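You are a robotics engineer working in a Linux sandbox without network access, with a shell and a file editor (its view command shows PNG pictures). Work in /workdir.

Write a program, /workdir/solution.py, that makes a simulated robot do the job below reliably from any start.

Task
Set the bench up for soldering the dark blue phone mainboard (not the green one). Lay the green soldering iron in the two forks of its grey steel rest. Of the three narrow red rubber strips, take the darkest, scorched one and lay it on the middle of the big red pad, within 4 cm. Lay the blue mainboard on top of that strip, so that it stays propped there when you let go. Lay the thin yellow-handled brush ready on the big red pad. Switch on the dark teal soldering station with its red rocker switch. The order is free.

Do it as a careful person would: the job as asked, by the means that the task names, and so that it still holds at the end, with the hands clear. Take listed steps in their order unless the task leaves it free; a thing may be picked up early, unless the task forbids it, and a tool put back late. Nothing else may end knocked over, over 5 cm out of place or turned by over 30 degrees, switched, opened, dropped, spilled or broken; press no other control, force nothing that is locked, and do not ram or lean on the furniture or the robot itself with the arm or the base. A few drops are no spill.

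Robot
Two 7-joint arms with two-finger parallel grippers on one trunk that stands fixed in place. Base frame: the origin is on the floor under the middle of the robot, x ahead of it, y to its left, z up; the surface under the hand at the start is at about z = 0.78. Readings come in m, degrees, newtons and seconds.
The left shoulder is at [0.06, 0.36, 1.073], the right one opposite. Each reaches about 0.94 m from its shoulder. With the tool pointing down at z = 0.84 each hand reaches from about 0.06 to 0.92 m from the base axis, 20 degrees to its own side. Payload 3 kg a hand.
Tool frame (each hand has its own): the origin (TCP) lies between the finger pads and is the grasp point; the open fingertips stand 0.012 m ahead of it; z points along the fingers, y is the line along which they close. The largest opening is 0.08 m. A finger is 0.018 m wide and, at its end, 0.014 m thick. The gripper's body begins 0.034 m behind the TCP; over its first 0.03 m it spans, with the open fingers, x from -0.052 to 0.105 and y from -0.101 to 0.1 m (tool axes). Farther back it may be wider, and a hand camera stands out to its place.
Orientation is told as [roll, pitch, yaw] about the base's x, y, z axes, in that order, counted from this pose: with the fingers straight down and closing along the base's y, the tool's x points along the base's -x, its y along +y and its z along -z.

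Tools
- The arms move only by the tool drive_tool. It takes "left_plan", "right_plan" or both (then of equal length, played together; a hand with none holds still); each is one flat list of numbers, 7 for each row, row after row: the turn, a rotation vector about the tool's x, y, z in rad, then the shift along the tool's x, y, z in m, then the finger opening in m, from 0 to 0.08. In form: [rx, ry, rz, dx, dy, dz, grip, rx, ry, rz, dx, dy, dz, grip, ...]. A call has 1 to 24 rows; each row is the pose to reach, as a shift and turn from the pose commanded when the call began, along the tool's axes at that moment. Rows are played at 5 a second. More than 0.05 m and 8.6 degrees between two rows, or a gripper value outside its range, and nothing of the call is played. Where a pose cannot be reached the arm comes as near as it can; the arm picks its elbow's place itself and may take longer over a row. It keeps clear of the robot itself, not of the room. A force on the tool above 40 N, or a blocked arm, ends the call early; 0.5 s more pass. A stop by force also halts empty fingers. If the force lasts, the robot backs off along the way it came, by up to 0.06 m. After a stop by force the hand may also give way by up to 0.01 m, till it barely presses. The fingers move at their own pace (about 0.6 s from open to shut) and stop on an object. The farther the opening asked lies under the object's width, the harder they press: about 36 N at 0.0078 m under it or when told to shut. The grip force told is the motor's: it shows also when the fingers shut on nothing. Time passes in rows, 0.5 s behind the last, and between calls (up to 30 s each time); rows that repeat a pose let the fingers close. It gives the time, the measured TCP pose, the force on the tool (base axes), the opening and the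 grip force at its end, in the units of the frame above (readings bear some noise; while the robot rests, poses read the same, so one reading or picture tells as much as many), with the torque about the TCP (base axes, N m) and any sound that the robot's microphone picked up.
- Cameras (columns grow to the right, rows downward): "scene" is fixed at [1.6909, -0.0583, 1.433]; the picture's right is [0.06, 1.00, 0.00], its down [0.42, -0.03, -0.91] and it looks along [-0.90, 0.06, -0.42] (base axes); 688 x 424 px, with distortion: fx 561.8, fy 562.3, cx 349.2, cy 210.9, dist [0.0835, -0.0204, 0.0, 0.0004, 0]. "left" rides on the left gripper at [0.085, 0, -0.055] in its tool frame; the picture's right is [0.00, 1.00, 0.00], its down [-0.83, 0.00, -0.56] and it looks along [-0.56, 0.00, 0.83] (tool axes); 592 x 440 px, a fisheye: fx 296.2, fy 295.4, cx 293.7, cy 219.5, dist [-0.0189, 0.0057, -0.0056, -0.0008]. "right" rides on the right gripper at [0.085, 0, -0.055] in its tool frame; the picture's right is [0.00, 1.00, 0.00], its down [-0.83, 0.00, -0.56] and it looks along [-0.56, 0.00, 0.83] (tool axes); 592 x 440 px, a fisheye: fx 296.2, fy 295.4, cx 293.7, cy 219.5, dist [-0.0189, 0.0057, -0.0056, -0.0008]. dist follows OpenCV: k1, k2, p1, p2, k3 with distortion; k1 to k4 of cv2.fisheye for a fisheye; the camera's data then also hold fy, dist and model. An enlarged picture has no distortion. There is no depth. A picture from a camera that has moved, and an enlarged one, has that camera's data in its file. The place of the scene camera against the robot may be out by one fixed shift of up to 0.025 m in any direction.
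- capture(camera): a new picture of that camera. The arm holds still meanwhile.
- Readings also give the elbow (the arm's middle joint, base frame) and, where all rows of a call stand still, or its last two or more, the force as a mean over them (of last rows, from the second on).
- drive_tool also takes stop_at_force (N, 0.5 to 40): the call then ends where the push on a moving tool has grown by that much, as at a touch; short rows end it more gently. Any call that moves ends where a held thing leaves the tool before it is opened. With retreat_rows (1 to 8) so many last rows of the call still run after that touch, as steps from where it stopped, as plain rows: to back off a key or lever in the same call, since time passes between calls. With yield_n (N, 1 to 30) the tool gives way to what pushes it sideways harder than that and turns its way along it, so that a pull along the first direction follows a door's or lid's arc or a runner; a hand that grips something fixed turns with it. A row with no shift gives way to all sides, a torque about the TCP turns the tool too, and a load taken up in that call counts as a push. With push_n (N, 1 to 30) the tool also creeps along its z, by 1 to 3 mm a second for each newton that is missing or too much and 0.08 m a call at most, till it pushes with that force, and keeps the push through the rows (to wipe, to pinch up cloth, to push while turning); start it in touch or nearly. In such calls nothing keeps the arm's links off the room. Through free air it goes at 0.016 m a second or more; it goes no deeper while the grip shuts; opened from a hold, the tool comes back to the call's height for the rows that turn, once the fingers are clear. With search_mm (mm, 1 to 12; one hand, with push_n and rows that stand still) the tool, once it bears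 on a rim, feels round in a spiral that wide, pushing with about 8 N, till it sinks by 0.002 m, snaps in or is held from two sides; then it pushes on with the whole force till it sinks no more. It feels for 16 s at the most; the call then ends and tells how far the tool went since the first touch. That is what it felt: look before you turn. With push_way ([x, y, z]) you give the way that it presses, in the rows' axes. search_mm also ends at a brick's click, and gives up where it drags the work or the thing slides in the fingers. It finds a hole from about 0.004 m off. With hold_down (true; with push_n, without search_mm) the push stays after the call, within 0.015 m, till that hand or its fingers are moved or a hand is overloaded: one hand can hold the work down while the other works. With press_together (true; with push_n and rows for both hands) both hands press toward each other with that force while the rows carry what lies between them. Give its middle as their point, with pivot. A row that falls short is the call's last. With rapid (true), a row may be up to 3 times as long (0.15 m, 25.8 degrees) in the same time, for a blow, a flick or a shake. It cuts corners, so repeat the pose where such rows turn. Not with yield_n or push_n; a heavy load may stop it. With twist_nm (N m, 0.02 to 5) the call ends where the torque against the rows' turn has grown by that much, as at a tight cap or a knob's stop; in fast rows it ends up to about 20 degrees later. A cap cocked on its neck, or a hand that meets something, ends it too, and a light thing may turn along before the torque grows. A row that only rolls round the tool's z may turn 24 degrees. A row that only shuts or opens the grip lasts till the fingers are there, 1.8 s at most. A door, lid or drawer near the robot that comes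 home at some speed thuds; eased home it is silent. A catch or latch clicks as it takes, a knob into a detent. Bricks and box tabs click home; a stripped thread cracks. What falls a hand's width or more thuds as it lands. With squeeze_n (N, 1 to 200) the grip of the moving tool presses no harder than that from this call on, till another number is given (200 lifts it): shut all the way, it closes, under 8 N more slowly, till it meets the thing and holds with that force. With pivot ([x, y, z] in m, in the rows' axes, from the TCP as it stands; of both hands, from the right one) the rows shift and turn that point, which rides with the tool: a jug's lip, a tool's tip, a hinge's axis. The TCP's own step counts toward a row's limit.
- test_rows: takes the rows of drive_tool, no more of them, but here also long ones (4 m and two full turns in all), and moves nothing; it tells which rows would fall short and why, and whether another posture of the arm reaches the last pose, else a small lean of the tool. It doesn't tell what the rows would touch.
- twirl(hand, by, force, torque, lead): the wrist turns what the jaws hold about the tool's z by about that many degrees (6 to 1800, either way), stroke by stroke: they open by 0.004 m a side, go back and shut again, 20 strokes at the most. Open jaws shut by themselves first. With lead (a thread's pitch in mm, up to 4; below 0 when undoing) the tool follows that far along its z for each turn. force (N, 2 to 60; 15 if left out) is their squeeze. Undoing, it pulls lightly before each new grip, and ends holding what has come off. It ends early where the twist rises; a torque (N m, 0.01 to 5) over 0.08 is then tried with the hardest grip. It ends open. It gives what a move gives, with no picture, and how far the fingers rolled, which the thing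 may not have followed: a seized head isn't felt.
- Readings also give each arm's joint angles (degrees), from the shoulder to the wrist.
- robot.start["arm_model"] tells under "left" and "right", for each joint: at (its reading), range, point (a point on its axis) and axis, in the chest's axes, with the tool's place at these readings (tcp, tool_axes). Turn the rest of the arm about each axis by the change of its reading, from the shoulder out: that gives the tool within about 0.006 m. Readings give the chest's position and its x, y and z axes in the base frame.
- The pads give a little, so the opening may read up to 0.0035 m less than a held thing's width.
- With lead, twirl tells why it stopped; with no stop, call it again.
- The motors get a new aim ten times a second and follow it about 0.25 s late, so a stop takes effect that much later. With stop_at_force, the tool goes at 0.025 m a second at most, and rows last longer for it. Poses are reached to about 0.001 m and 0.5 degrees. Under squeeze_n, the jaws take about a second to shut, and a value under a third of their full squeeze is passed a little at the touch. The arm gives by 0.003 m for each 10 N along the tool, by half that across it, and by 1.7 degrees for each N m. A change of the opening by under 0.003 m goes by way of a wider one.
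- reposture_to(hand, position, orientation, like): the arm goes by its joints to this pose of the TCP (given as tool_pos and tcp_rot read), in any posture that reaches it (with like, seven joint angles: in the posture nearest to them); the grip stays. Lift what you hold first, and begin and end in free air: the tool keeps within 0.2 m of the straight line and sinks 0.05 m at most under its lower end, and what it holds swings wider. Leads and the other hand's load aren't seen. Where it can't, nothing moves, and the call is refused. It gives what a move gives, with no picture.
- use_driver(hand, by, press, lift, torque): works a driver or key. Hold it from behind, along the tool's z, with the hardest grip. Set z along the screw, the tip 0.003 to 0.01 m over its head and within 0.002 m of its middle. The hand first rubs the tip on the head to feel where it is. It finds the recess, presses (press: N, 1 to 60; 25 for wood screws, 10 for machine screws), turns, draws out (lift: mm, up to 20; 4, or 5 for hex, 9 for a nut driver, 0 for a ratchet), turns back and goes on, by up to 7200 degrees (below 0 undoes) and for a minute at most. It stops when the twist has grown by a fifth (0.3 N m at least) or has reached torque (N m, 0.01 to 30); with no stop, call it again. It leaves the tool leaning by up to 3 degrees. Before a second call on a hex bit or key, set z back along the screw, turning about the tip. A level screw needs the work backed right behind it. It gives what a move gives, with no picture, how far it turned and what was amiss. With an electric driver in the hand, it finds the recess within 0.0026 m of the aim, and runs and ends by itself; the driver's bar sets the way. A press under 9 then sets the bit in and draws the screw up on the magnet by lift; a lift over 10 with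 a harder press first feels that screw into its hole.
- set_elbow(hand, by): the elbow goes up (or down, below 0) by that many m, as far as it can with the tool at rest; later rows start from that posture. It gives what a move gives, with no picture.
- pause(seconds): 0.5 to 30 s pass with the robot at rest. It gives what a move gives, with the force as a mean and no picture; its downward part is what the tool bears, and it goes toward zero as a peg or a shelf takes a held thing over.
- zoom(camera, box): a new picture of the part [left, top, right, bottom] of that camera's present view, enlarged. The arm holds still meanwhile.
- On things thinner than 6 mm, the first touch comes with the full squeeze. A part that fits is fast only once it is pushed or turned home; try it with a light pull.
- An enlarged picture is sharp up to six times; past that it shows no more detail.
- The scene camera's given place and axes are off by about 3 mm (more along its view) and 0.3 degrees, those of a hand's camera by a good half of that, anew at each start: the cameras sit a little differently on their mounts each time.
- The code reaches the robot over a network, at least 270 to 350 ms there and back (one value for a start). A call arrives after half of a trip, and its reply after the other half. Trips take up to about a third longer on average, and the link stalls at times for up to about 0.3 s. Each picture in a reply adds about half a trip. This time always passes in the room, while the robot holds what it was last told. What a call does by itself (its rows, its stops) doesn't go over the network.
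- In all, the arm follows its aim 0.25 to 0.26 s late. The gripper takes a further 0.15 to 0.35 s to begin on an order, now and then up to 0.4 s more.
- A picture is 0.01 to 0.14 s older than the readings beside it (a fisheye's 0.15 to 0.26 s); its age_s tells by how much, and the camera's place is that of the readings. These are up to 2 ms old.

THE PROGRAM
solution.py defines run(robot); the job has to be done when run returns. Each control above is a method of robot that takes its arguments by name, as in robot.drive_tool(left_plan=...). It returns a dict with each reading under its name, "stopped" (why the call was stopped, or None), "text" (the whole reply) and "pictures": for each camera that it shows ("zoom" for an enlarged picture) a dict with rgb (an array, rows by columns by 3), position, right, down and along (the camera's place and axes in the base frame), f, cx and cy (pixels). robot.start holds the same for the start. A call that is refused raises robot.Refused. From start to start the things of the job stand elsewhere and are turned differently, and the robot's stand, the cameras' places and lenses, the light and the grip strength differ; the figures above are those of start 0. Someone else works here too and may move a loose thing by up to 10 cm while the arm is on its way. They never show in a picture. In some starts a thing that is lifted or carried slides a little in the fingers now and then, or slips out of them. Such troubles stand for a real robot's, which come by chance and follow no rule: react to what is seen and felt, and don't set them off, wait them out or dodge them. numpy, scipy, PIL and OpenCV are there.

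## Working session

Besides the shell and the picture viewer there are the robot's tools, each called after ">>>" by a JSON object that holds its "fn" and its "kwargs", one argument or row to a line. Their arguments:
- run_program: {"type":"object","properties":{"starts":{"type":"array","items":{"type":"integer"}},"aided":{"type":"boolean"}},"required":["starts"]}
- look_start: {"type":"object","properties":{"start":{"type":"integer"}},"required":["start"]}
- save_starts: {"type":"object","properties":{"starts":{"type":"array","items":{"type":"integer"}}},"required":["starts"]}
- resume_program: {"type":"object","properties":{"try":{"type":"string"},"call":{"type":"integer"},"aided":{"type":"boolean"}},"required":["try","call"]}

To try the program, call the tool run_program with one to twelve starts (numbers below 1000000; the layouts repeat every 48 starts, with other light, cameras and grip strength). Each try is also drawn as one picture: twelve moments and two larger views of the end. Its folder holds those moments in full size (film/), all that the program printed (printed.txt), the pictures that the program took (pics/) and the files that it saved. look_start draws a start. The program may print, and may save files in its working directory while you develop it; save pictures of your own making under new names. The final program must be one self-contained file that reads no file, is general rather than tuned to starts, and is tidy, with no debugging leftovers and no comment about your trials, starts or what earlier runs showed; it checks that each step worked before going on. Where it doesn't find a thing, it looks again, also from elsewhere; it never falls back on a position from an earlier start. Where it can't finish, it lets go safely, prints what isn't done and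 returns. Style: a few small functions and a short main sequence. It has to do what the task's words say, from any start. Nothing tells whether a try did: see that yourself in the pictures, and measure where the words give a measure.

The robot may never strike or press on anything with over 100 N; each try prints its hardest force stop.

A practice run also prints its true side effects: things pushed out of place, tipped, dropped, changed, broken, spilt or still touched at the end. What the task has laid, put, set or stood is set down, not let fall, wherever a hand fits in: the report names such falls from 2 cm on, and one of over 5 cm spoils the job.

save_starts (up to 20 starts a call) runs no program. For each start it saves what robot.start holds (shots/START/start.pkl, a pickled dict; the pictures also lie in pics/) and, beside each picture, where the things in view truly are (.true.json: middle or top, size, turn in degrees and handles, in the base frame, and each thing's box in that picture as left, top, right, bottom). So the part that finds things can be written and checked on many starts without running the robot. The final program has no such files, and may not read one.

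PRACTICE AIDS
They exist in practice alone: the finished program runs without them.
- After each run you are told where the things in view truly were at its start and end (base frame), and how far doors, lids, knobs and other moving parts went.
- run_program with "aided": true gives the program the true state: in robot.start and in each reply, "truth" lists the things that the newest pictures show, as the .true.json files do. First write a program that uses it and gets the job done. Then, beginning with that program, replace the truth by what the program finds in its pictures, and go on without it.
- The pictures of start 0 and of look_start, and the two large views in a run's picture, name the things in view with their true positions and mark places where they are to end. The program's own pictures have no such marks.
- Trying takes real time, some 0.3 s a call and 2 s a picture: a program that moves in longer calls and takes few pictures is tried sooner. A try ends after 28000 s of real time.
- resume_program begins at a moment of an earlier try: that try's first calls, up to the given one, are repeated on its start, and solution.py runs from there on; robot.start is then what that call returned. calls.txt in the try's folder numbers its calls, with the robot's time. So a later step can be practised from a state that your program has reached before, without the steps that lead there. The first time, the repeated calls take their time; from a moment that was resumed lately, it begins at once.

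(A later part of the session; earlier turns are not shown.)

View /workdir/pics/m1.png

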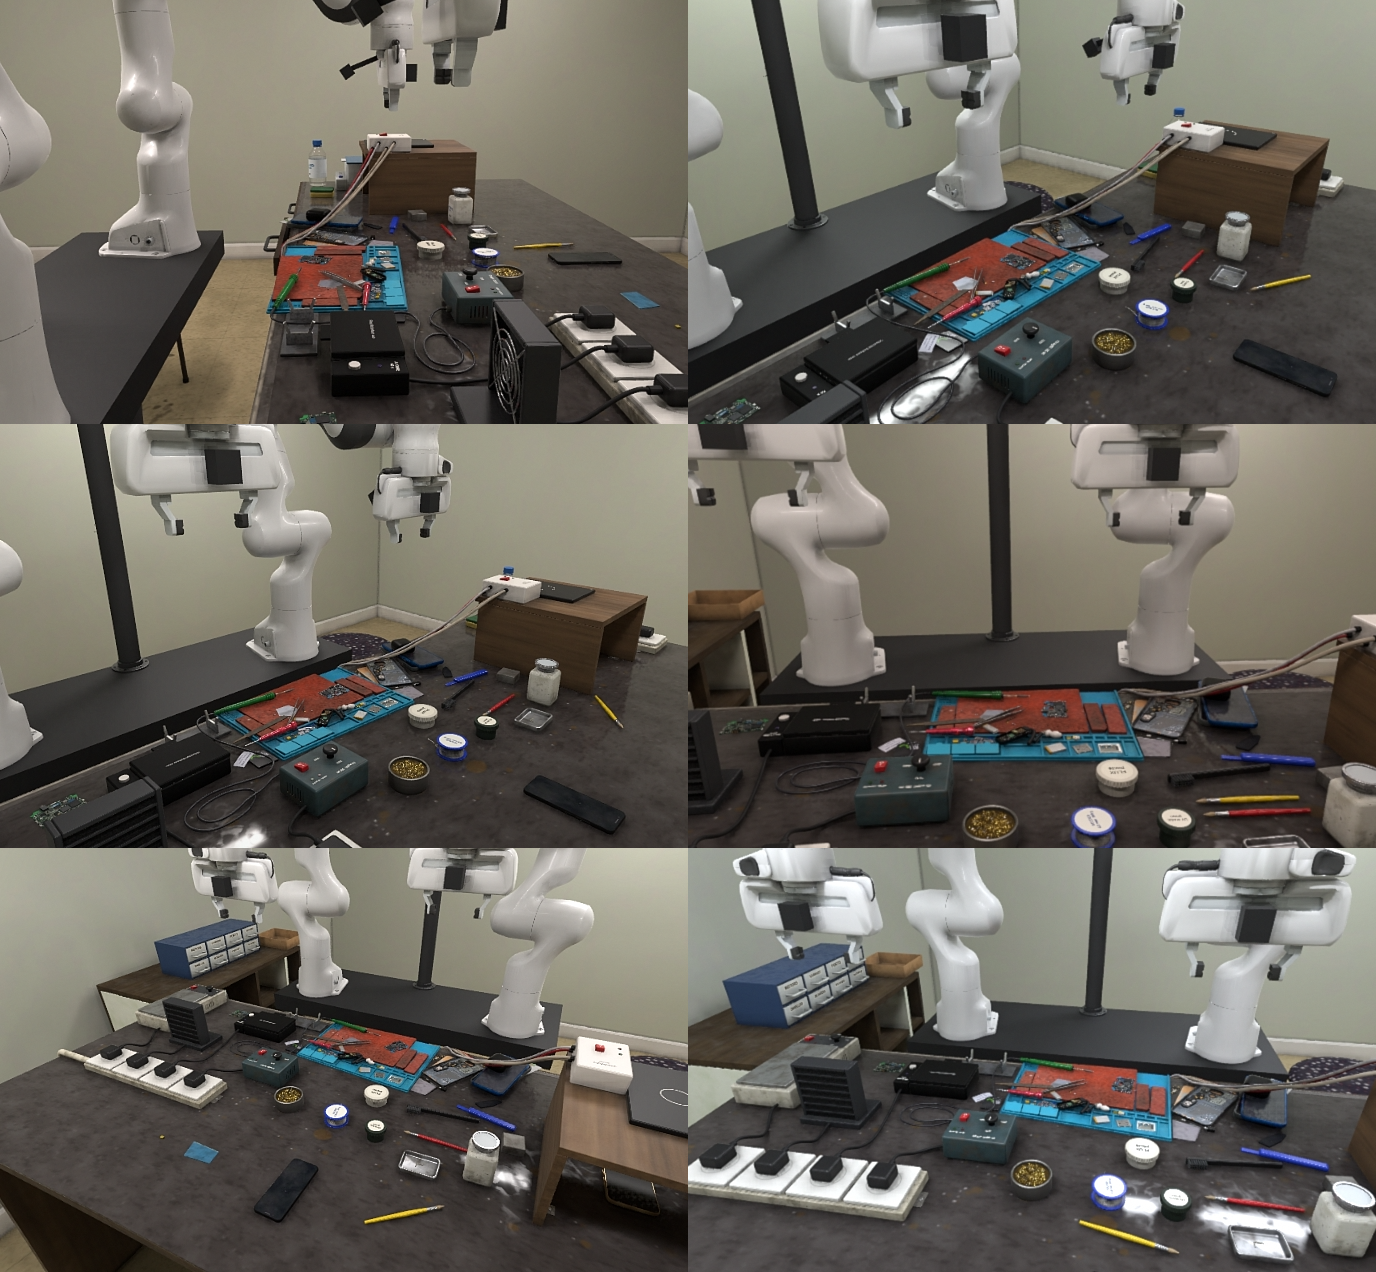

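```bash
mkdir -p /workdir/dev; cd /workdir; cat > dev/base.py <<'E'
import numpy as np, cv2, pickle
from scipy.spatial.transform import Rotation as Rot
DOWN = np.diag([-1.0, 1.0, -1.0])
def rot(roll=0, pitch=0, yaw=0):
    return Rot.from_euler("xyz", [roll, pitch, yaw], degrees=True).as_matrix() @ DOWN
class Arm:
    def __init__(s, robot, side):
        s.robot, s.side = robot, side
        s.last = robot.start
        s.sync(robot.start); s.grip = min(0.08, robot.start[side+"_width"])
    def sync(s, r):
        s.p = np.array(r[s.side+"_tool_pos"], float); s.R = rot(*r[s.side+"_tcp_rot"])
    def go(s, p=None, R=None, grip=None, step=0.045, hold=0, **kw):
        p = s.p if p is None else np.array(p, float); R = s.R if R is None else R
        if grip is not None: s.grip = grip
        while True:
            d = s.R.T @ (p - s.p); w = Rot.from_matrix(s.R.T @ R).as_rotvec()
            n = max(1, int(np.ceil(max(np.linalg.norm(d)/step, np.degrees(np.linalg.norm(w))/8))))
            m = min(n, 24-hold)
            rows = [[*(w*k/n), *(d*k/n), s.grip] for k in range(1, m+1)]
            rows += [rows[-1]]*hold
            r = s.robot.drive_tool(**{s.side+"_plan": [float(v) for row in rows for v in row]}, **kw)
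            s.last = r
            if r["stopped"]:
                print("stopped", r["stopped"]); s.sync(r); return r
            s.p = s.p + s.R @ (d*m/n); s.R = s.R @ Rot.from_rotvec(w*m/n).as_matrix()
            if m == n: return r
def pic(r):
    if 'pictures' in r: return r['pictures']
    return r
E
cat dev/base.py > solution.py; cat >> solution.py <<'E'
def run(robot):
    print(robot.start.keys())
    L, Rr = Arm(robot,'left'), Arm(robot,'right')
    out={}
    r=L.go([0.33,0.12,1.0], rot(0,25,0)); print(r.keys()); print(r['text'])
    r=robot.capture(camera='left'); print(r.keys()); print(r['text']); out['l']=r
    r=robot.zoom(camera='left', box=[150,100,450,325]); print(r.keys()); print(r['text']); out['lz']=r
    r=Rr.go([0.30,-0.18,0.95], rot(0,25,0)); print(r['text'])
    r=robot.capture(camera='right'); out['r']=r
    r=robot.zoom(camera='right', box=[150,100,450,325]); out['rz']=r
    r=Rr.go([0.56,-0.168,0.93], rot(0,25,0)); print(r['text'])
    r=robot.zoom(camera='right', box=[150,100,450,325]); out['sz']=r
    pickle.dump(out,open('out.pkl','wb'))
E
```

```text
(no output)
```

>>> {"fn": "run_program", "kwargs": {
  "starts": [0],
  "aided": true
}}

```text
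start 0: the program ran to its end; ended at 11 s after 8 calls; force stops 0; side effects: none; picture: runs/002_start0/film.png
truly, at the start (base frame, m): soldering iron middle [0.321, -0.047, 0.795], turned -101.0 degrees; iron rest top [0.347, -0.205, 0.804], turned -90.0 degrees; scorched rubber block middle [0.409, 0.145, 0.787], turned 0.0 degrees; red soldering pad middle [0.372, 0.02, 0.785], turned -92.0 degrees; blue phone mainboard middle [0.351, 0.098, 0.79], turned 22.0 degrees; yellow flux brush middle [0.859, 0.248, 0.784], turned 112.0 degrees; soldering station switch middle [0.606, -0.168, 0.83], turned to -12.0 degrees (shut -12.0, open 12.0); flux jar lid middle [0.6, 0.14, 0.801], turned -90.0 degrees; fan rotor middle [0.585, -0.43, 0.847], turned to -0.0 degrees (shut 0.0, open 360.0); flux jar middle [0.6, 0.14, 0.791], turned -90.0 degrees; board brush middle [0.591, 0.289, 0.786], turned -82.0 degrees; tan supply lead middle [0.415, 0.328, 0.845]; broken display piece middle [0.498, 0.225, 0.781], turned 0.0 degrees; camera bracket middle [0.506, 0.151, 0.784], turned -92.0 degrees; solder mask jar lid middle [0.71, 0.185, 0.805], turned -90.0 degrees; black jack adapter middle [0.492, 0.264, 0.783], turned -98.0 degrees
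truly, at the end (base frame, m): soldering iron middle [0.321, -0.047, 0.795], turned -101.0 degrees; iron rest top [0.347, -0.205, 0.804], turned -90.0 degrees; scorched rubber block middle [0.409, 0.145, 0.787], turned 0.0 degrees; red soldering pad middle [0.372, 0.02, 0.785], turned -92.0 degrees; blue phone mainboard middle [0.351, 0.098, 0.79], turned 22.0 degrees; yellow flux brush middle [0.859, 0.248, 0.784], turned 112.0 degrees; soldering station switch middle [0.606, -0.168, 0.83], turned to -12.0 degrees (shut -12.0, open 12.0); temperature dial middle [0.614, -0.117, 0.839], turned to 120.0 degrees (shut 0.0, open 240.0); soldering station middle [0.62, -0.135, 0.804], turned -90.0 degrees; right mat lid middle [0.495, -0.107, 0.788], turned to -0.0 degrees (shut 0.0, open 130.0); spare part pack middle [0.481, -0.155, 0.782], turned 0.0 degrees; soldering iron cord middle [0.498, -0.223, 0.784]; paper warranty label middle [0.464, -0.177, 0.783], its own corners [[0.445, -0.165, 0.784], [0.465, -0.199, 0.781], [0.482, -0.189, 0.782], [0.462, -0.155, 0.784]], 100% lying open; middle mat lid middle [0.497, -0.071, 0.788], turned to -0.0 degrees (shut 0.0, open 130.0); soldering station cord middle [0.674, -0.23, 0.799]; taped microphone middle [0.47, -0.084, 0.785], turned -90.0 degrees
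truly, parts that move: soldering station switch turns from -12 (shut) to 12 (open) degrees: -12 at the start, -12 to -12 on the way, -12 at the end; fan rotor turns from 0 (shut) to 360 (open) degrees: -0 at the start, -0 to -0 on the way, -0 at the end; curing box lid turns from 0 (shut) to 100 (open) degrees: -0 at the start, -0 to -0 on the way, -0 at the end; temperature dial turns from 0 (shut) to 240 (open) degrees: 120 at the start, 120 to 120 on the way, 120 at the end; right mat lid turns from 0 (shut) to 130 (open) degrees: -0 at the start, -0 to -0 on the way, -0 at the end; middle mat lid turns from 0 (shut) to 130 (open) degrees: -0 at the start, -0 to -0 on the way, -0 at the end
 tool's z of", 'chest position', 'chest axes', 'truth', 'pictures'])
time: 2.0
left_tool_pos: [0.3306, 0.1197, 1.0025]
left_tcp_rot: [0.2, 24.9, 0.1]
left_force: [-0.4, 0.0, -0.5]
left_moment: [-0.01, 0.03, 0.01]
left_width: 0.0803
left_grip_force: 0.0
left_joint angles: [21.7, -15.1, 12.8, 143.5, 17.3, 73.5, 25.3]
left_elbow: [0.049, 0.3461, 1.3973]
right_tool_pos: [0.5552, -0.3235, 1.1314]
right_tcp_rot: [0.0, 0.0, 0.0]
right_force: [0.1, 0.4, 0.4]
right_moment: [0.0, 0.02, 0.0]
right_width: 0.0799
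right_grip_force: 0.1
right_joint angles: [-0.6, -11.1, 4.5, 122.0, 0.9, 69.0, 3.4]
right_elbow: [0.0831, -0.3531, 1.3994]
left joints allow a turn about the tool's z of: [240.0, -100.0]
chest position: [-0.0001, 0.0001, 1.073]
chest axes: [[1.0, 0.0, 0.0], [0.0, 1.0, -0.0001], [0.0, 0.0001, 1.0]]
dict_keys(['stopped', 'text', 'taken', 'truth', 'pictures'])
taken
dict_keys(['stopped', 'text', '1.67 times; it has an f, cx and cy of its own', 'truth', 'pictures'])
1.67 times; it has an f, cx and cy of its own
time: 5.7
left_tool_pos: [0.3313, 0.1195, 1.0024]
left_tcp_rot: [0.1, 25.0, 0.1]
left_force: [0.0, 0.1, 0.2]
left_moment: [0.0, 0.0, 0.03]
left_width: 0.0803
left_grip_force: 0.0
left_joint angles: [21.6, -15.0, 12.7, 143.3, 17.4, 73.6, 25.2]
left_elbow: [0.0542, 0.3452, 1.3986]
right_tool_pos: [0.3002, -0.1795, 0.9493]
right_tcp_rot: [-0.2, 24.8, -0.2]
right_force: [0.1, 0.3, 0.3]
right_moment: [0.01, 0.0, -0.01]
right_width: 0.0799
right_grip_force: 0.1
right_joint angles: [13.6, -20.2, 17.1, 156.5, 18.9, 66.5, 17.6]
right_elbow: [0.021, -0.3436, 1.397]
right joints allow a turn about the tool's z of: [140.0, -290.0]
chest position: [-0.0002, -0.0001, 1.073]
chest axes: [[1.0, 0.0, 0.0001], [0.0, 1.0, 0.0001], [-0.0001, -0.0001, 1.0]]
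time: 9.8
left_tool_pos: [0.3313, 0.1194, 1.0022]
left_tcp_rot: [0.1, 25.0, 0.1]
left_force: [-0.1, 0.0, 0.3]
left_moment: [0.02, -0.02, 0.01]
left_width: 0.0803
left_grip_force: 0.0
left_joint angles: [21.7, -14.9, 12.7, 143.3, 17.4, 73.5, 25.2]
left_elbow: [0.0522, 0.3423, 1.3991]
right_tool_pos: [0.5603, -0.1673, 0.9321]
right_tcp_rot: [-0.1, 24.9, -0.2]
right_force: [0.8, 1.0, -0.9]
right_moment: [-0.01, 0.0, 0.01]
right_width: 0.0799
right_grip_force: 0.1
right_joint angles: [7.7, 21.4, 11.8, 109.0, 4.0, 73.7, 17.8]
right_elbow: [0.2431, -0.3166, 1.3398]
right joints allow a turn about the tool's z of: [110.0, -270.0]
chest position: [-0.0001, -0.0, 1.073]
chest axes: [[1.0, 0.0, 0.0], [0.0, 1.0, 0.0], [0.0, 0.0, 1.0]]
```

```bash
cd /workdir; ls -R runs/002_start0 | head -60; cat runs/002_start0/calls.txt; cat runs/002_start0/pics/*zoom*.json | head -c 1500; head -c 600 runs/002_start0/printed.txt
```

```text
runs/002_start0:
calls.txt
film
film.png
out.pkl
pics
printed.txt
solution.py

runs/002_start0/film:
00_0s.png
01_0s.png
02_0s.png
03_6s.png
04_6s.png
05_6s.png
06_6s.png
07_6s.png
08_6s.png
09_11s.png
10_11s.png
11_11s.png

runs/002_start0/pics:
000_left.json
000_left.png
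000_right.json
000_right.png
000_scene.json
000_scene.png
002_left.json
002_left.png
003_zoom.json
003_zoom.png
006_right.json
006_right.png
007_zoom.json
007_zoom.png
009_zoom.json
009_zoom.png
1 2.0 s drive_tool
2 2.4 s capture
3 3.0 s zoom
4 5.7 s drive_tool
5 6.1 s capture
6 6.6 s zoom
7 9.8 s drive_tool
8 10.2 s zoom
{"position": [0.277, 0.1206, 1.0875], "right": [-0.0006, 1.0, 0.001], "down": [0.9871, 0.0004, 0.1598], "along": [0.1598, 0.0011, -0.9871], "f": 494.8, "cx": 280.6, "cy": 311.4, "age_s": 0.214}{"position": [0.247, -0.1786, 1.0355], "right": [0.003, 1.0, -0.0024], "down": [0.9869, -0.0025, 0.1617], "along": [0.1617, -0.0029, -0.9869], "f": 494.8, "cx": 280.6, "cy": 311.4, "age_s": 0.244}{"position": [0.5068, -0.1664, 1.0184], "right": [0.0027, 1.0, -0.0022], "down": [0.9869, -0.0023, 0.1616], "along": [0.1616, -0.0026, -0.9869], "f": 494.8, "cx": 280.6, "cy": 311.4, "age_s": 0.256}dict_keys(['stopped', 'text', 'time', 'left_tool_pos', 'left_tcp_rot', 'left_force', 'left_moment', 'left_width', 'left_grip_force', 'left_joint angles', 'left_elbow', 'right_tool_pos', 'right_tcp_rot', 'right_force', 'right_moment', 'right_width', 'right_grip_force', 'right_joint angles', 'right_elbow', 'chest position', 'chest axes', 'truth', 'pictures', 'arm_model'])
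dict_keys(['stopped', 'text', 'time', 'left_tool_pos', 'left_tcp_rot', 'left_force', 'left_moment', 'left_width', 'left_grip_force', 'left_joint angles', 'left_elbow', 'right_tool_pos', 'right_tcp_rot', 'right_force', 'right_mo
```

View /workdir/runs/002_start0/pics/003_zoom.png

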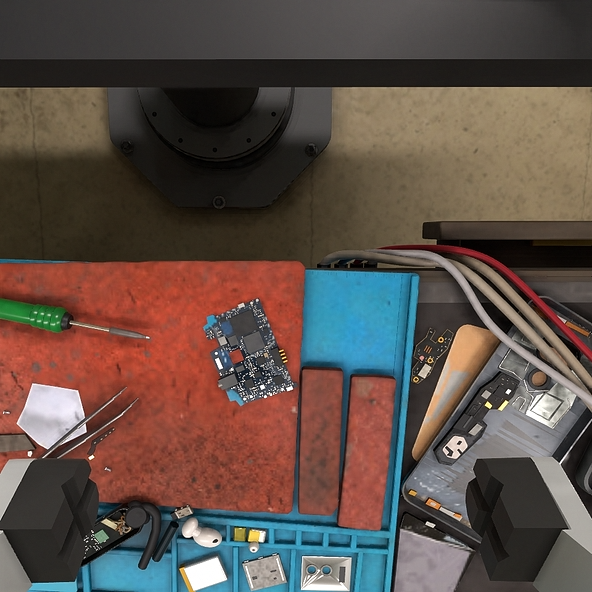

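View /workdir/runs/002_start0/pics/007_zoom.png

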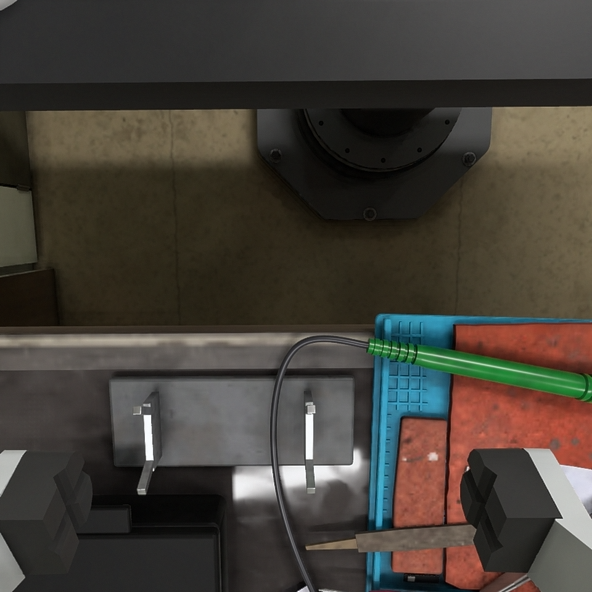

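View /workdir/runs/002_start0/pics/009_zoom.png

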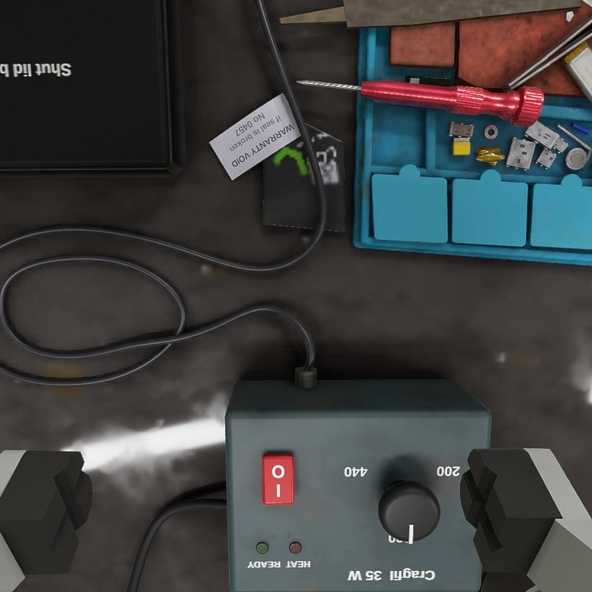

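View /workdir/runs/002_start0/pics/006_right.png

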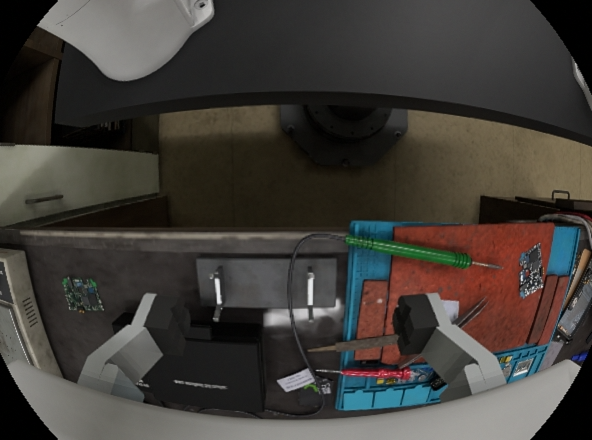

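```bash
cd /workdir; cat dev/base.py > solution.py; cat >> solution.py <<'E'
import json
CAM=np.array([0.085,0,-0.055]); AL=np.array([-0.56,0,0.83])
def view(arm,target,dist,pitch,yaw,off=0.0):
    R=rot(0,pitch,yaw)
    al=R@Rot.from_rotvec([0,np.radians(off),0]).as_matrix()@AL
    p=np.array(target)-al*dist-R@CAM
    r=arm.go(p,R); print(p, r[arm.side+'_tool_pos'], r[arm.side+'_tcp_rot'])
def run(robot):
    L, Rr = Arm(robot,'left'), Arm(robot,'right')
    T={}
    def z(side,h=100):
        r=robot.zoom(camera=side, box=[294-h,220-h,294+h,220+h])
        for t in r['truth']: T[t['name']]=t
    view(L,[0.409,0.15,0.79],0.2,34,0); z('left',90)
    view(L,[0.351,0.098,0.79],0.17,34,0); z('left',75)
    view(L,[0.38,0.15,0.79],0.17,-15,0); z('left',60)
    view(L,[0.351,0.098,0.79],0.17,-15,0); z('left',70)
    view(L,[0.39,0.02,0.79],0.3,34,0); z('left',130)
    L.go([0.5,0.25,1.08],rot())
    view(Rr,[0.347,-0.205,0.8],0.22,34,0); z('right',110)
    view(Rr,[0.347,-0.205,0.8],0.22,-10,70); z('right',90)
    view(Rr,[0.347,-0.205,0.8],0.22,-10,0); z('right',110)
    view(Rr,[0.321,-0.047,0.8],0.22,-10,0); z('right',130)
    Rr.go([0.4,-0.1,1.0])
    view(Rr,[0.606,-0.168,0.83],0.18,-10,70); z('right',50)
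    for n,t in T.items(): print(t)
E
```

```text
(no output)
```

>>> {"fn": "run_program", "kwargs": {
  "starts": [0],
  "aided": true
}}

```text
start 0: the program ran to its end; ended at 32 s after 22 calls; force stops 0; side effects: none; picture: runs/003_start0/film.png
truly, at the start (base frame, m): soldering iron middle [0.321, -0.047, 0.795], turned -101.0 degrees; iron rest top [0.347, -0.205, 0.804], turned -90.0 degrees; scorched rubber block middle [0.409, 0.145, 0.787], turned 0.0 degrees; red soldering pad middle [0.372, 0.02, 0.785], turned -92.0 degrees; blue phone mainboard middle [0.351, 0.098, 0.79], turned 22.0 degrees; yellow flux brush middle [0.859, 0.248, 0.784], turned 112.0 degrees; soldering station switch middle [0.606, -0.168, 0.83], turned to -12.0 degrees (shut -12.0, open 12.0); flux jar lid middle [0.6, 0.14, 0.801], turned -90.0 degrees; fan rotor middle [0.585, -0.43, 0.847], turned to -0.0 degrees (shut 0.0, open 360.0); flux jar middle [0.6, 0.14, 0.791], turned -90.0 degrees; board brush middle [0.591, 0.289, 0.786], turned -82.0 degrees; tan supply lead middle [0.415, 0.328, 0.845]; broken display piece middle [0.498, 0.225, 0.781], turned 0.0 degrees; camera bracket middle [0.506, 0.151, 0.784], turned -92.0 degrees; solder mask jar lid middle [0.71, 0.185, 0.805], turned -90.0 degrees; black jack adapter middle [0.492, 0.264, 0.783], turned -98.0 degrees
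truly, at the end (base frame, m): soldering iron middle [0.321, -0.047, 0.795], turned -101.0 degrees; iron rest top [0.347, -0.205, 0.804], turned -90.0 degrees; scorched rubber block middle [0.409, 0.145, 0.787], turned 0.0 degrees; red soldering pad middle [0.372, 0.02, 0.785], turned -92.0 degrees; blue phone mainboard middle [0.351, 0.098, 0.79], turned 22.0 degrees; yellow flux brush middle [0.859, 0.248, 0.784], turned 112.0 degrees; soldering station switch middle [0.606, -0.168, 0.83], turned to -12.0 degrees (shut -12.0, open 12.0); temperature dial middle [0.614, -0.117, 0.839], turned to 120.0 degrees (shut 0.0, open 240.0); soldering station middle [0.62, -0.135, 0.804], turned -90.0 degrees; brass wool pot middle [0.7, -0.03, 0.794], turned -90.0 degrees; left mat lid middle [0.5, -0.035, 0.788], turned to -0.0 degrees (shut 0.0, open 130.0); middle mat lid middle [0.497, -0.071, 0.788], turned to -0.0 degrees (shut 0.0, open 130.0); right mat lid middle [0.495, -0.107, 0.788], turned to -0.0 degrees (shut 0.0, open 130.0); small shield can middle [0.474, -0.045, 0.784], turned -119.0 degrees; coin vibration motor middle [0.475, -0.032, 0.784], turned -90.0 degrees; amber tape wad middle [0.472, -0.071, 0.785], turned -105.0 degrees
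truly, parts that move: soldering station switch turns from -12 (shut) to 12 (open) degrees: -12 at the start, -12 to -12 on the way, -12 at the end; fan rotor turns from 0 (shut) to 360 (open) degrees: -0 at the start, -0 to -0 on the way, -0 at the end; tweezers arm turns from 0 (shut) to 5 (open) degrees: -0 at the start, -0 to -0 on the way, -0 at the end; charger switch turns from -12 (shut) to 12 (open) degrees: -12 at the start, -12 to -12 on the way, -12 at the end; curing box lid turns from 0 (shut) to 100 (open) degrees: -0 at the start, -0 to -0 on the way, -0 at the end; curing box button slides from 0 (shut) to 2 (open) mm: -0 at the start, -0 to -0 on the way, -0 at the end; right mat lid turns from 0 (shut) to 130 (open) degrees: -0 at the start, -0 to -0 on the way, -0 at the end; temperature dial turns from 0 (shut) to 240 (open) degrees: 120 at the start, 120 to 120 on the way, 120 at the end
 0.795], 'size': [0.158, 0.092, 0.03], 'yaw': -90.0, 'tilt': 0, 'foot_top_z': [0.78, 0.81]}
{'name': 'flat file', 'centre': [0.412, -0.102, 0.789], 'size': [0.128, 0.016, 0.002], 'yaw': -83.0, 'tilt': 0, 'foot_top_z': [0.788, 0.79]}
{'name': 'soldering iron cord', 'centre': [0.498, -0.223, 0.784], 'corners': [[0.571, -0.155, 0.794], [0.303, -0.134, 0.793], [0.304, -0.171, 0.79], [0.565, -0.313, 0.782]], 'top_z': 0.794}
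{'name': 'spare part pack', 'centre': [0.481, -0.155, 0.782], 'size': [0.051, 0.039, 0.004], 'yaw': 0.0, 'tilt': 0, 'foot_top_z': [0.78, 0.784]}
{'name': 'curing box button', 'centre': [0.417, -0.351, 0.811], 'handles': [[0.417, -0.351, 0.814]], 'moves': 'slides', 'axis': [0.0, 0.0, -1.0], 'now': -0.0, 'shut_open': [0.0, 0.002]}
{'name': 'green phone mainboard', 'centre': [0.375, -0.43, 0.782], 'size': [0.063, 0.045, 0.004], 'yaw': -82.0, 'tilt': 0, 'foot_top_z': [0.78, 0.784]}
{'name': 'temperature dial', 'centre': [0.614, -0.117, 0.839], 'handles': [[0.614, -0.117, 0.842]], 'moves': 'turns', 'axis': [0.0, 0.0, -1.0], 'pivot': [0.614, -0.117, 0.828], 'now': 120.0, 'shut_open': [0.0, 240.0]}
{'name': 'soldering station', 'centre': [0.62, -0.135, 0.804], 'size': [0.11, 0.085, 0.048], 'yaw': -90.0, 'tilt': 0, 'foot_top_z': [0.78, 0.828]}
{'name': 'brass wool pot', 'centre': [0.7, -0.03, 0.794], 'size': [0.064, 0.064, 0.028], 'yaw': -90.0, 'tilt': 0, 'foot_top_z': [0.78, 0.808]}
{'name': 'left mat lid', 'centre': [0.5, -0.035, 0.788], 'handles': [[0.483, -0.035, 0.789]], 'moves': 'turns', 'axis': [0.07, 1.0, 0.0], 'pivot': [0.516, -0.018, 0.79], 'now': -0.0, 'shut_open': [0.0, 130.0]}
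{'name': 'middle mat lid', 'centre': [0.497, -0.071, 0.788], 'handles': [[0.481, -0.072, 0.789]], 'moves': 'turns', 'axis': [0.07, 1.0, 0.0], 'pivot': [0.514, -0.054, 0.79], 'now': -0.0, 'shut_open': [0.0, 130.0]}
{'name': 'right mat lid', 'centre': [0.495, -0.107, 0.788], 'handles': [[0.479, -0.108, 0.789]], 'moves': 'turns', 'axis': [0.07, 1.0, 0.0], 'pivot': [0.512, -0.089, 0.79], 'now': -0.0, 'shut_open': [0.0, 130.0]}
{'name': 'small shield can', 'centre': [0.474, -0.045, 0.784], 'size': [0.007, 0.006, 0.002], 'yaw': -119.0, 'tilt': 0, 'foot_top_z': [0.783, 0.785]}
{'name': 'coin vibration motor', 'centre': [0.475, -0.032, 0.784], 'size': [0.01, 0.01, 0.003], 'yaw': -90.0, 'tilt': 0, 'foot_top_z': [0.783, 0.786]}
{'name': 'amber tape wad', 'centre': [0.472, -0.071, 0.785], 'size': [0.013, 0.008, 0.004], 'yaw': -105.0, 'tilt': 0, 'foot_top_z': [0.783, 0.787]}
```

```bash
cd /workdir; cat > dev/mont.py <<'E'
import sys
from PIL import Image
out,cols,size=sys.argv[1],int(sys.argv[2]),int(sys.argv[3])
ims=[Image.open(p).convert('RGB') for p in sys.argv[4:]]
ims=[i.resize((size,int(i.size[1]*size/i.size[0])),Image.LANCZOS) if i.size[0]!=size else i for i in ims]
H=max(i.size[1] for i in ims); rows=(len(ims)+cols-1)//cols
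o=Image.new('RGB',(size*cols,H*rows))
for k,i in enumerate(ims): o.paste(i,((k%cols)*size,(k//cols)*H))
o.save(out)
E
python3 - <<'E'
import ast
for l in open('/workdir/runs/003_start0/printed.txt'):
    if l.startswith('{'):
        t=ast.literal_eval(l); print(t['name'],t.get('centre',t.get('top')),t.get('size',''),t.get('yaw',''),t.get('foot_top_z',''))
E
f=(runs/003_start0/pics/*zoom.png); python3 dev/mont.py pics/a.png 2 592 ${f[@]:0:4};  python3 dev/mont.py pics/b.png 3 592 ${f[@]:4:6}
```

```text
soldering iron [0.321, -0.047, 0.795] [0.179, 0.015, 0.015] -101.0 [0.784, 0.805]
iron rest [0.347, -0.205, 0.804] [0.2, 0.024] -90.0 
scorched rubber block [0.409, 0.145, 0.787] [0.1, 0.028, 0.008] 0.0 [0.783, 0.791]
red soldering pad [0.372, 0.02, 0.785] [0.224, 0.166, 0.005] -92.0 [0.783, 0.788]
blue phone mainboard [0.351, 0.098, 0.79] [0.063, 0.045, 0.004] 22.0 [0.788, 0.792]
yellow flux brush [0.859, 0.248, 0.784] [0.136, 0.008, 0.008] 112.0 [0.779, 0.789]
soldering station switch [0.606, -0.168, 0.83]   
long rubber block [0.417, 0.175, 0.787] [0.106, 0.035, 0.007] 0.0 [0.783, 0.79]
white ear tip [0.482, 0.102, 0.789] [0.007, 0.007, 0.004] -87.0 [0.786, 0.792]
earbud cell [0.475, 0.104, 0.785] [0.011, 0.009, 0.005] -101.0 [0.783, 0.788]
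camera bracket [0.506, 0.151, 0.784] [0.034, 0.026, 0.001] -92.0 [0.783, 0.784]
taped sensor [0.475, 0.092, 0.785] [0.008, 0.01, 0.004] -94.0 [0.783, 0.787]
large shield can [0.505, 0.109, 0.784] [0.026, 0.022, 0.002] -75.0 [0.783, 0.785]
white earbud [0.47, 0.069, 0.791] [0.026, 0.018, 0.009] -102.0 [0.787, 0.796]
earpiece speaker [0.457, 0.056, 0.789] [0.011, 0.006, 0.002] -66.0 [0.787, 0.79]
broken display piece [0.498, 0.225, 0.781] [0.072, 0.055, 0.003] 0.0 [0.78, 0.783]
silicone work mat [0.414, 0.034, 0.784] [0.336, 0.241, 0.007] -92.0 [0.78, 0.787]
key flex strip [0.408, 0.003, 0.788] [0.027, 0.009, 0.001] -42.0 [0.788, 0.789]
plastic pry stick [0.477, 0.043, 0.79] [0.028, 0.006, 0.006] -28.0 [0.787, 0.794]
charging board [0.353, 0.214, 0.781] [0.04, 0.019, 0.003] -28.0 [0.78, 0.783]
loudspeaker module [0.396, 0.246, 0.785] [0.072, 0.026, 0.004] -28.0 [0.782, 0.787]
copper heat spreader [0.388, 0.257, 0.78] [0.1, 0.087, 0.001] -12.0 [0.78, 0.781]
phone back cover [0.398, 0.269, 0.784] [0.08, 0.159, 0.007] -121.0 [0.78, 0.789]
tin heat shield [0.392, -0.027, 0.788] [0.045, 0.045, 0.001] -90.0 [0.788, 0.789]
tweezers arm [0.411, -0.027, 0.793]   
curved tweezers [0.413, -0.018, 0.792] [0.12, 0.004, 0.008] -55.0 [0.787, 0.797]
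tiny screw [0.372, -0.08, 0.789] [0.004, 0.003, 0.003] -10.0 [0.788, 0.791]
opened neckband module [0.478, 0.016, 0.791] [0.067, 0.046, 0.008] -57.0 [0.787, 0.796]
small lithium cell [0.441, -0.031, 0.79] [0.029, 0.012, 0.004] -140.0 [0.788, 0.792]
curing box lid [0.434, -0.271, 0.815]   
paper warranty label [0.464, -0.177, 0.783]   
wide rubber offcut [0.39, -0.104, 0.785] [0.092, 0.028, 0.005] 0.0 [0.783, 0.788]
UV curing box [0.435, -0.289, 0.795] [0.158, 0.092, 0.03] -90.0 [0.78, 0.81]
flat file [0.412, -0.102, 0.789] [0.128, 0.016, 0.002] -83.0 [0.788, 0.79]
soldering iron cord [0.498, -0.223, 0.784]   
spare part pack [0.481, -0.155, 0.782] [0.051, 0.039, 0.004] 0.0 [0.78, 0.784]
curing box button [0.417, -0.351, 0.811]   
green phone mainboard [0.375, -0.43, 0.782] [0.063, 0.045, 0.004] -82.0 [0.78, 0.784]
temperature dial [0.614, -0.117, 0.839]   
soldering station [0.62, -0.135, 0.804] [0.11, 0.085, 0.048] -90.0 [0.78, 0.828]
brass wool pot [0.7, -0.03, 0.794] [0.064, 0.064, 0.028] -90.0 [0.78, 0.808]
left mat lid [0.5, -0.035, 0.788]   
middle mat lid [0.497, -0.071, 0.788]   
right mat lid [0.495, -0.107, 0.788]   
small shield can [0.474, -0.045, 0.784] [0.007, 0.006, 0.002] -119.0 [0.783, 0.785]
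coin vibration motor [0.475, -0.032, 0.784] [0.01, 0.01, 0.003] -90.0 [0.783, 0.786]
amber tape wad [0.472, -0.071, 0.785] [0.013, 0.008, 0.004] -105.0 [0.783, 0.787]
```

View /workdir/pics/a.png

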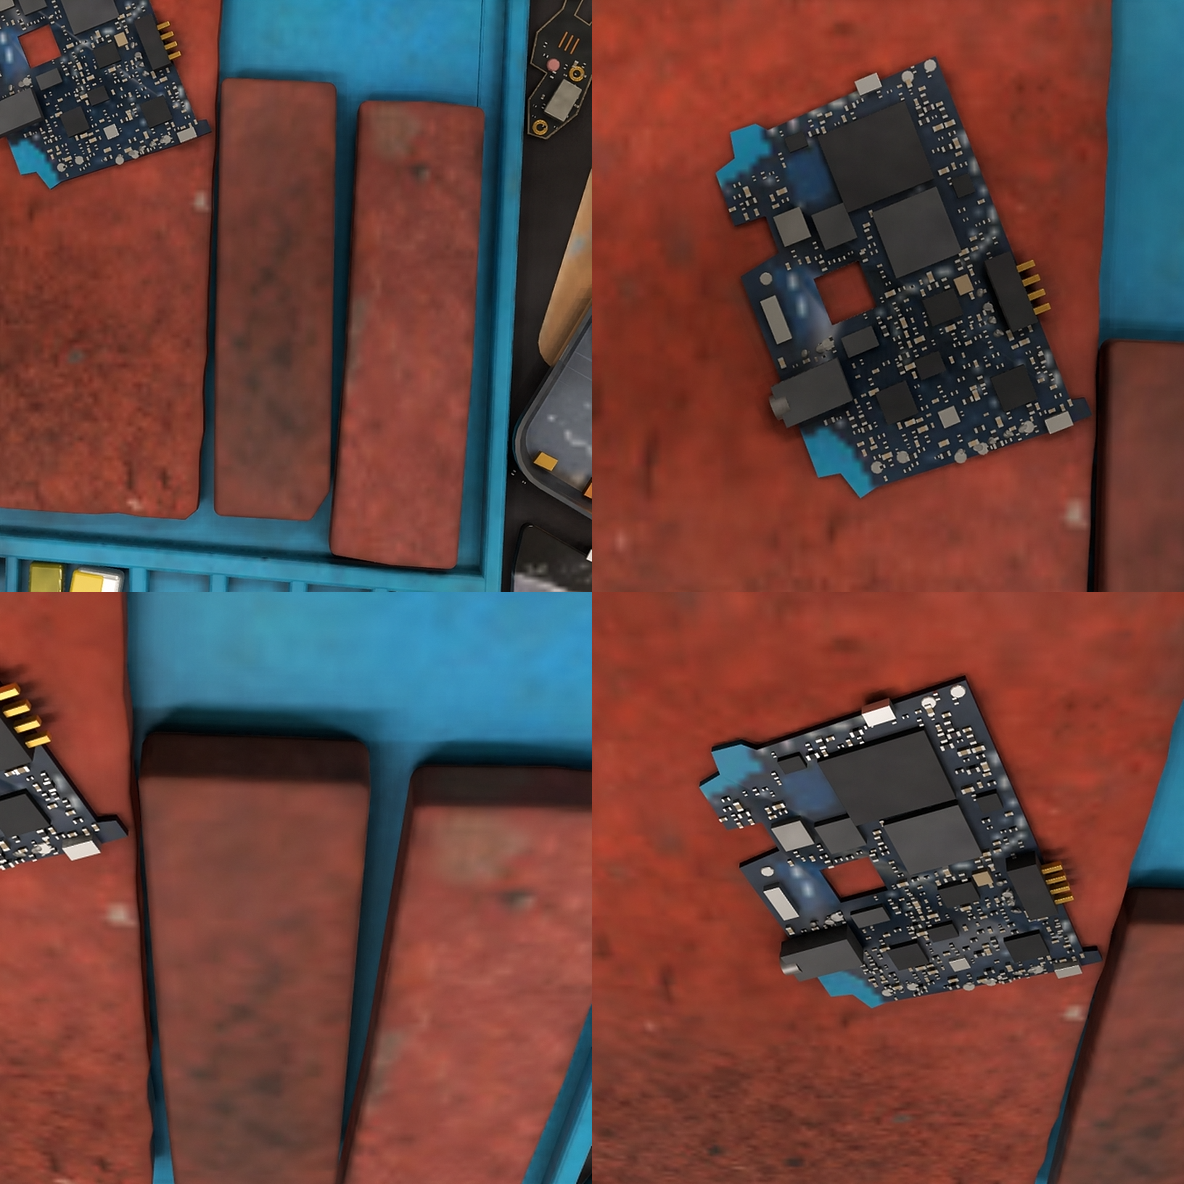

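View /workdir/pics/b.png

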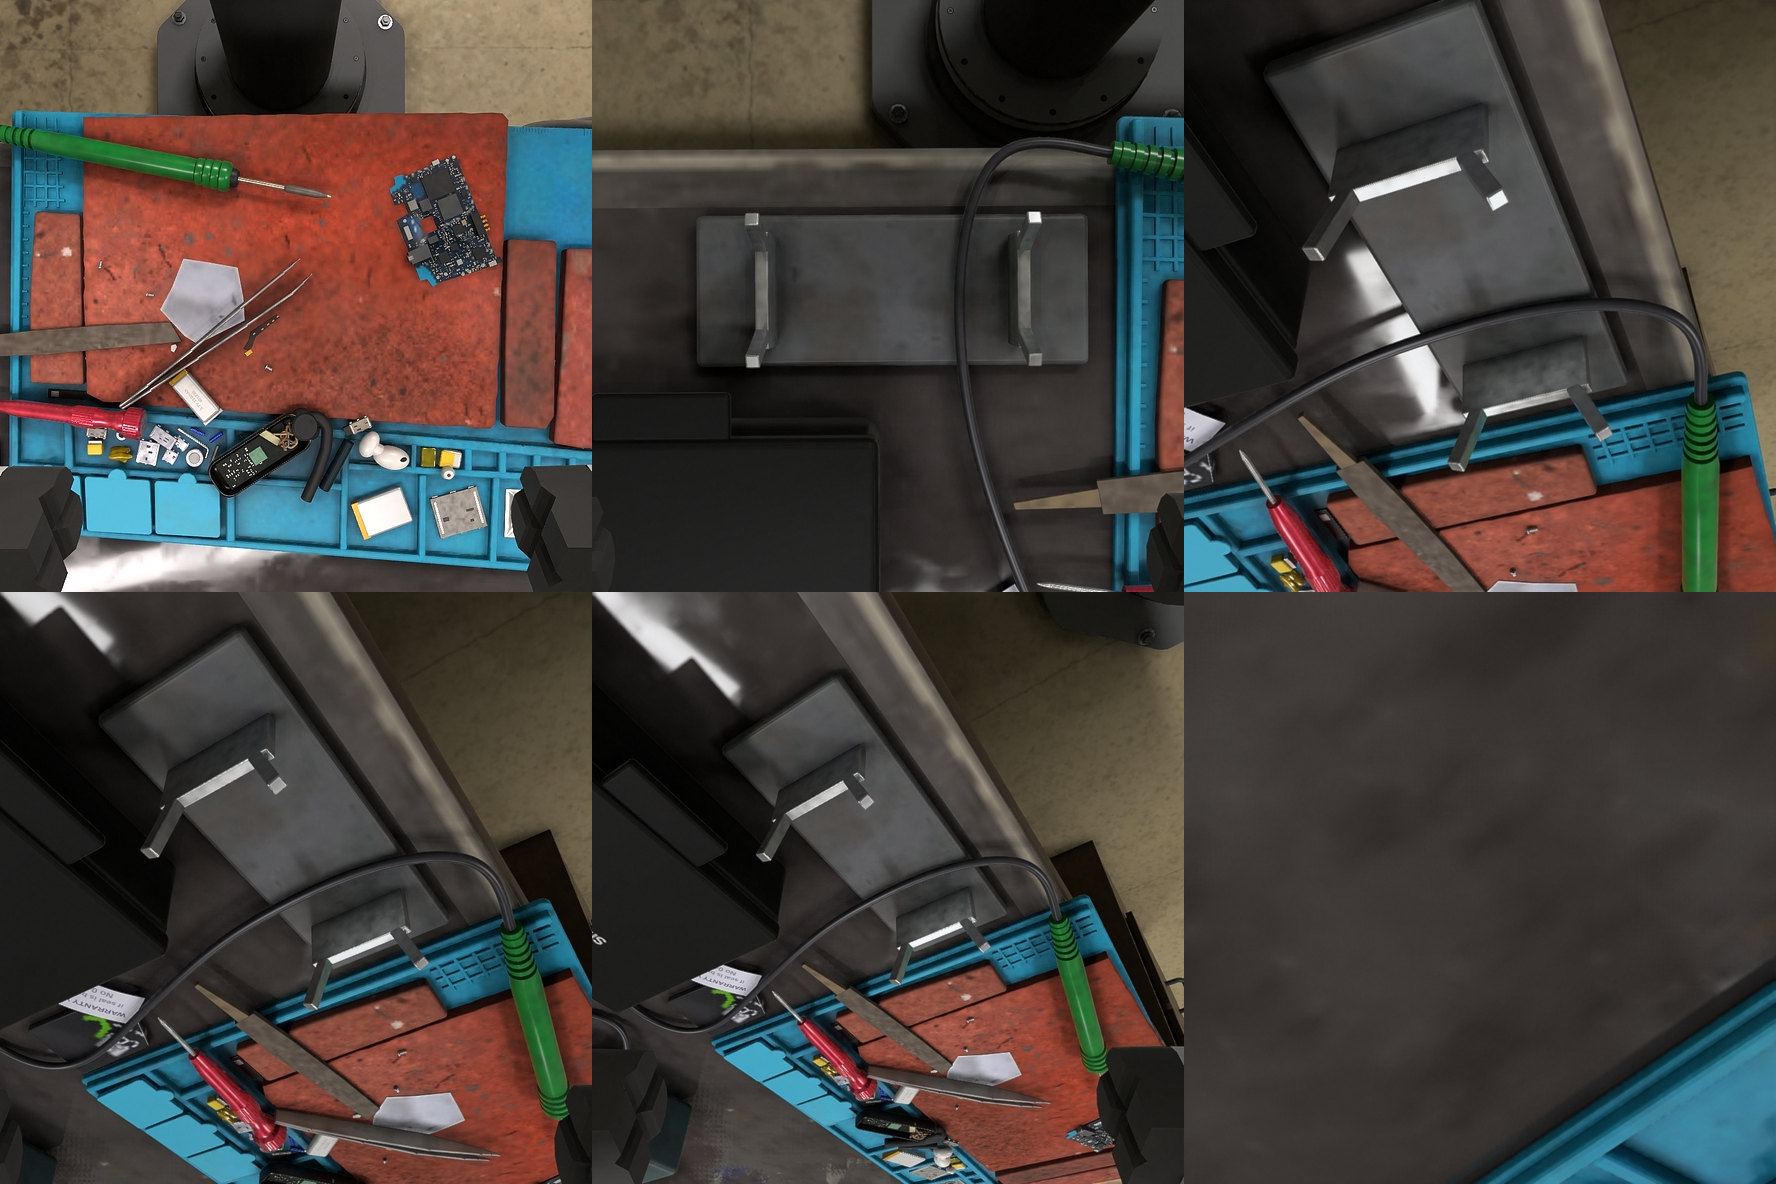

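```bash
cd /workdir; grep -v '^{' runs/003_start0/printed.txt; cat runs/003_start0/calls.txt | tr '\n' ';'; cat runs/003_start0/pics/*zoom.json | sed 's/}/}\n/g'
```

```text
[0.4486864  0.15       0.89712138] [0.4493, 0.1495, 0.8992] [-0.1, 34.0, 0.0]
[0.39069033 0.098      0.8670839 ] [0.3933, 0.0986, 0.8686] [0.1, 34.0, 0.1]
[0.34786324 0.15       0.87052626] [0.3478, 0.1511, 0.8718] [-0.3, -15.3, 0.3]
[0.31886324 0.098      0.87052626] [0.3193, 0.0975, 0.873] [-0.1, -15.1, 0.3]
[0.4296733 0.02      0.9972463] [0.4299, 0.022, 0.9978] [0.1, 34.1, -0.1]
[ 0.38668378 -0.205       0.92714636] [0.3877, -0.2083, 0.9271] [0.1, 34.1, 0.1]
[ 0.32655501 -0.26117216  0.91902811] [0.3256, -0.2608, 0.9188] [-0.1, -10.1, 69.8]
[ 0.28722284 -0.205       0.91902811] [0.3197, -0.2506, 0.9206] [0.1, -10.0, 57.5]
[ 0.26122284 -0.047       0.91902811] [0.3186, -0.2497, 0.9205] [0.1, -10.0, 57.6]
[ 0.59507165 -0.19802539  0.92022221] [0.6244, -0.05, 0.9206] [0.5, -10.0, 127.2]
1 2.0 s drive_tool;2 2.4 s zoom;3 4.0 s drive_tool;4 4.5 s zoom;5 7.0 s drive_tool;6 7.5 s zoom;7 8.9 s drive_tool;8 9.3 s zoom;9 11.9 s drive_tool;10 12.3 s zoom;11 15.4 s drive_tool;12 17.9 s drive_tool;13 18.3 s zoom;14 22.2 s drive_tool;15 22.6 s zoom;16 24.3 s drive_tool;17 24.7 s zoom;18 26.0 s drive_tool;19 26.5 s zoom;20 28.4 s drive_tool;21 31.2 s drive_tool;22 31.7 s zoom;{"position": [0.4093, 0.1505, 0.9912], "right": [0.0005, 1.0, -0.0002], "down": [1.0, -0.0005, 0.0037], "along": [0.0037, -0.0002, -1.0], "f": 906.9, "cx": 294.8, "cy": 294.0, "age_s": 0.218}
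{"position": [0.3534, 0.1, 0.9615], "right": [0.0003, 1.0, -0.0002], "down": [1.0, -0.0003, 0.004], "along": [0.004, -0.0002, -1.0], "f": 1112.6, "cx": 294.8, "cy": 293.6, "age_s": 0.232}
{"position": [0.251, 0.1519, 0.9019], "right": [-0.0019, 1.0, -0.004], "down": [0.6524, 0.0042, 0.7579], "along": [0.7579, -0.0011, -0.6524], "f": 1415.7, "cx": 294.5, "cy": 293.3, "age_s": 0.225}
{"position": [0.2227, 0.0982, 0.903], "right": [-0.0018, 1.0, -0.0037], "down": [0.6527, 0.004, 0.7576], "along": [0.7576, -0.001, -0.6528], "f": 1199.2, "cx": 294.8, "cy": 293.4, "age_s": 0.216}
{"position": [0.3896, 0.0228, 1.0899], "right": [0.0012, 1.0, 0.0018], "down": [1.0, -0.0012, 0.0016], "along": [0.0016, 0.0018, -1.0], "f": 578.1, "cx": 295.0, "cy": 294.5, "age_s": 0.223}
{"position": [0.3488, -0.2077, 1.0211], "right": [0.0013, 1.0, 0.0028], "down": [1.0, -0.0013, 0.0019], "along": [0.0019, 0.0028, -1.0], "f": 715.9, "cx": 295.0, "cy": 294.4, "age_s": 0.244}
{"position": [0.2939, -0.348, 0.9588], "right": [-0.9379, 0.3467, 0.0], "down": [0.2481, 0.6713, 0.6985], "along": [0.2422, 0.6552, -0.7156], "f": 906.9, "cx": 294.8, "cy": 294.0, "age_s": 0.255}
{"position": [0.2705, -0.3287, 0.9604], "right": [-0.8441, 0.5363, 0.0029], "down": [0.3863, 0.6044, 0.6967], "along": [0.3719, 0.5891, -0.7173], "f": 715.9, "cx": 295.0, "cy": 294.4, "age_s": 0.226}
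{"position": [0.2692, -0.3268, 0.9605], "right": [-0.8439, 0.5364, 0.0024], "down": [0.3862, 0.6046, 0.6967], "along": [0.3723, 0.5889, -0.7174], "f": 578.1, "cx": 295.0, "cy": 294.5, "age_s": 0.234}
{"position": [0.6814, -0.1235, 0.9599], "right": [-0.7967, -0.6043, 0.0078], "down": [-0.4286, 0.5739, 0.6978], "along": [-0.4261, 0.5526, -0.7163], "f": 1712.0, "cx": 293.9, "cy": 292.7, "age_s": 0.248}
```

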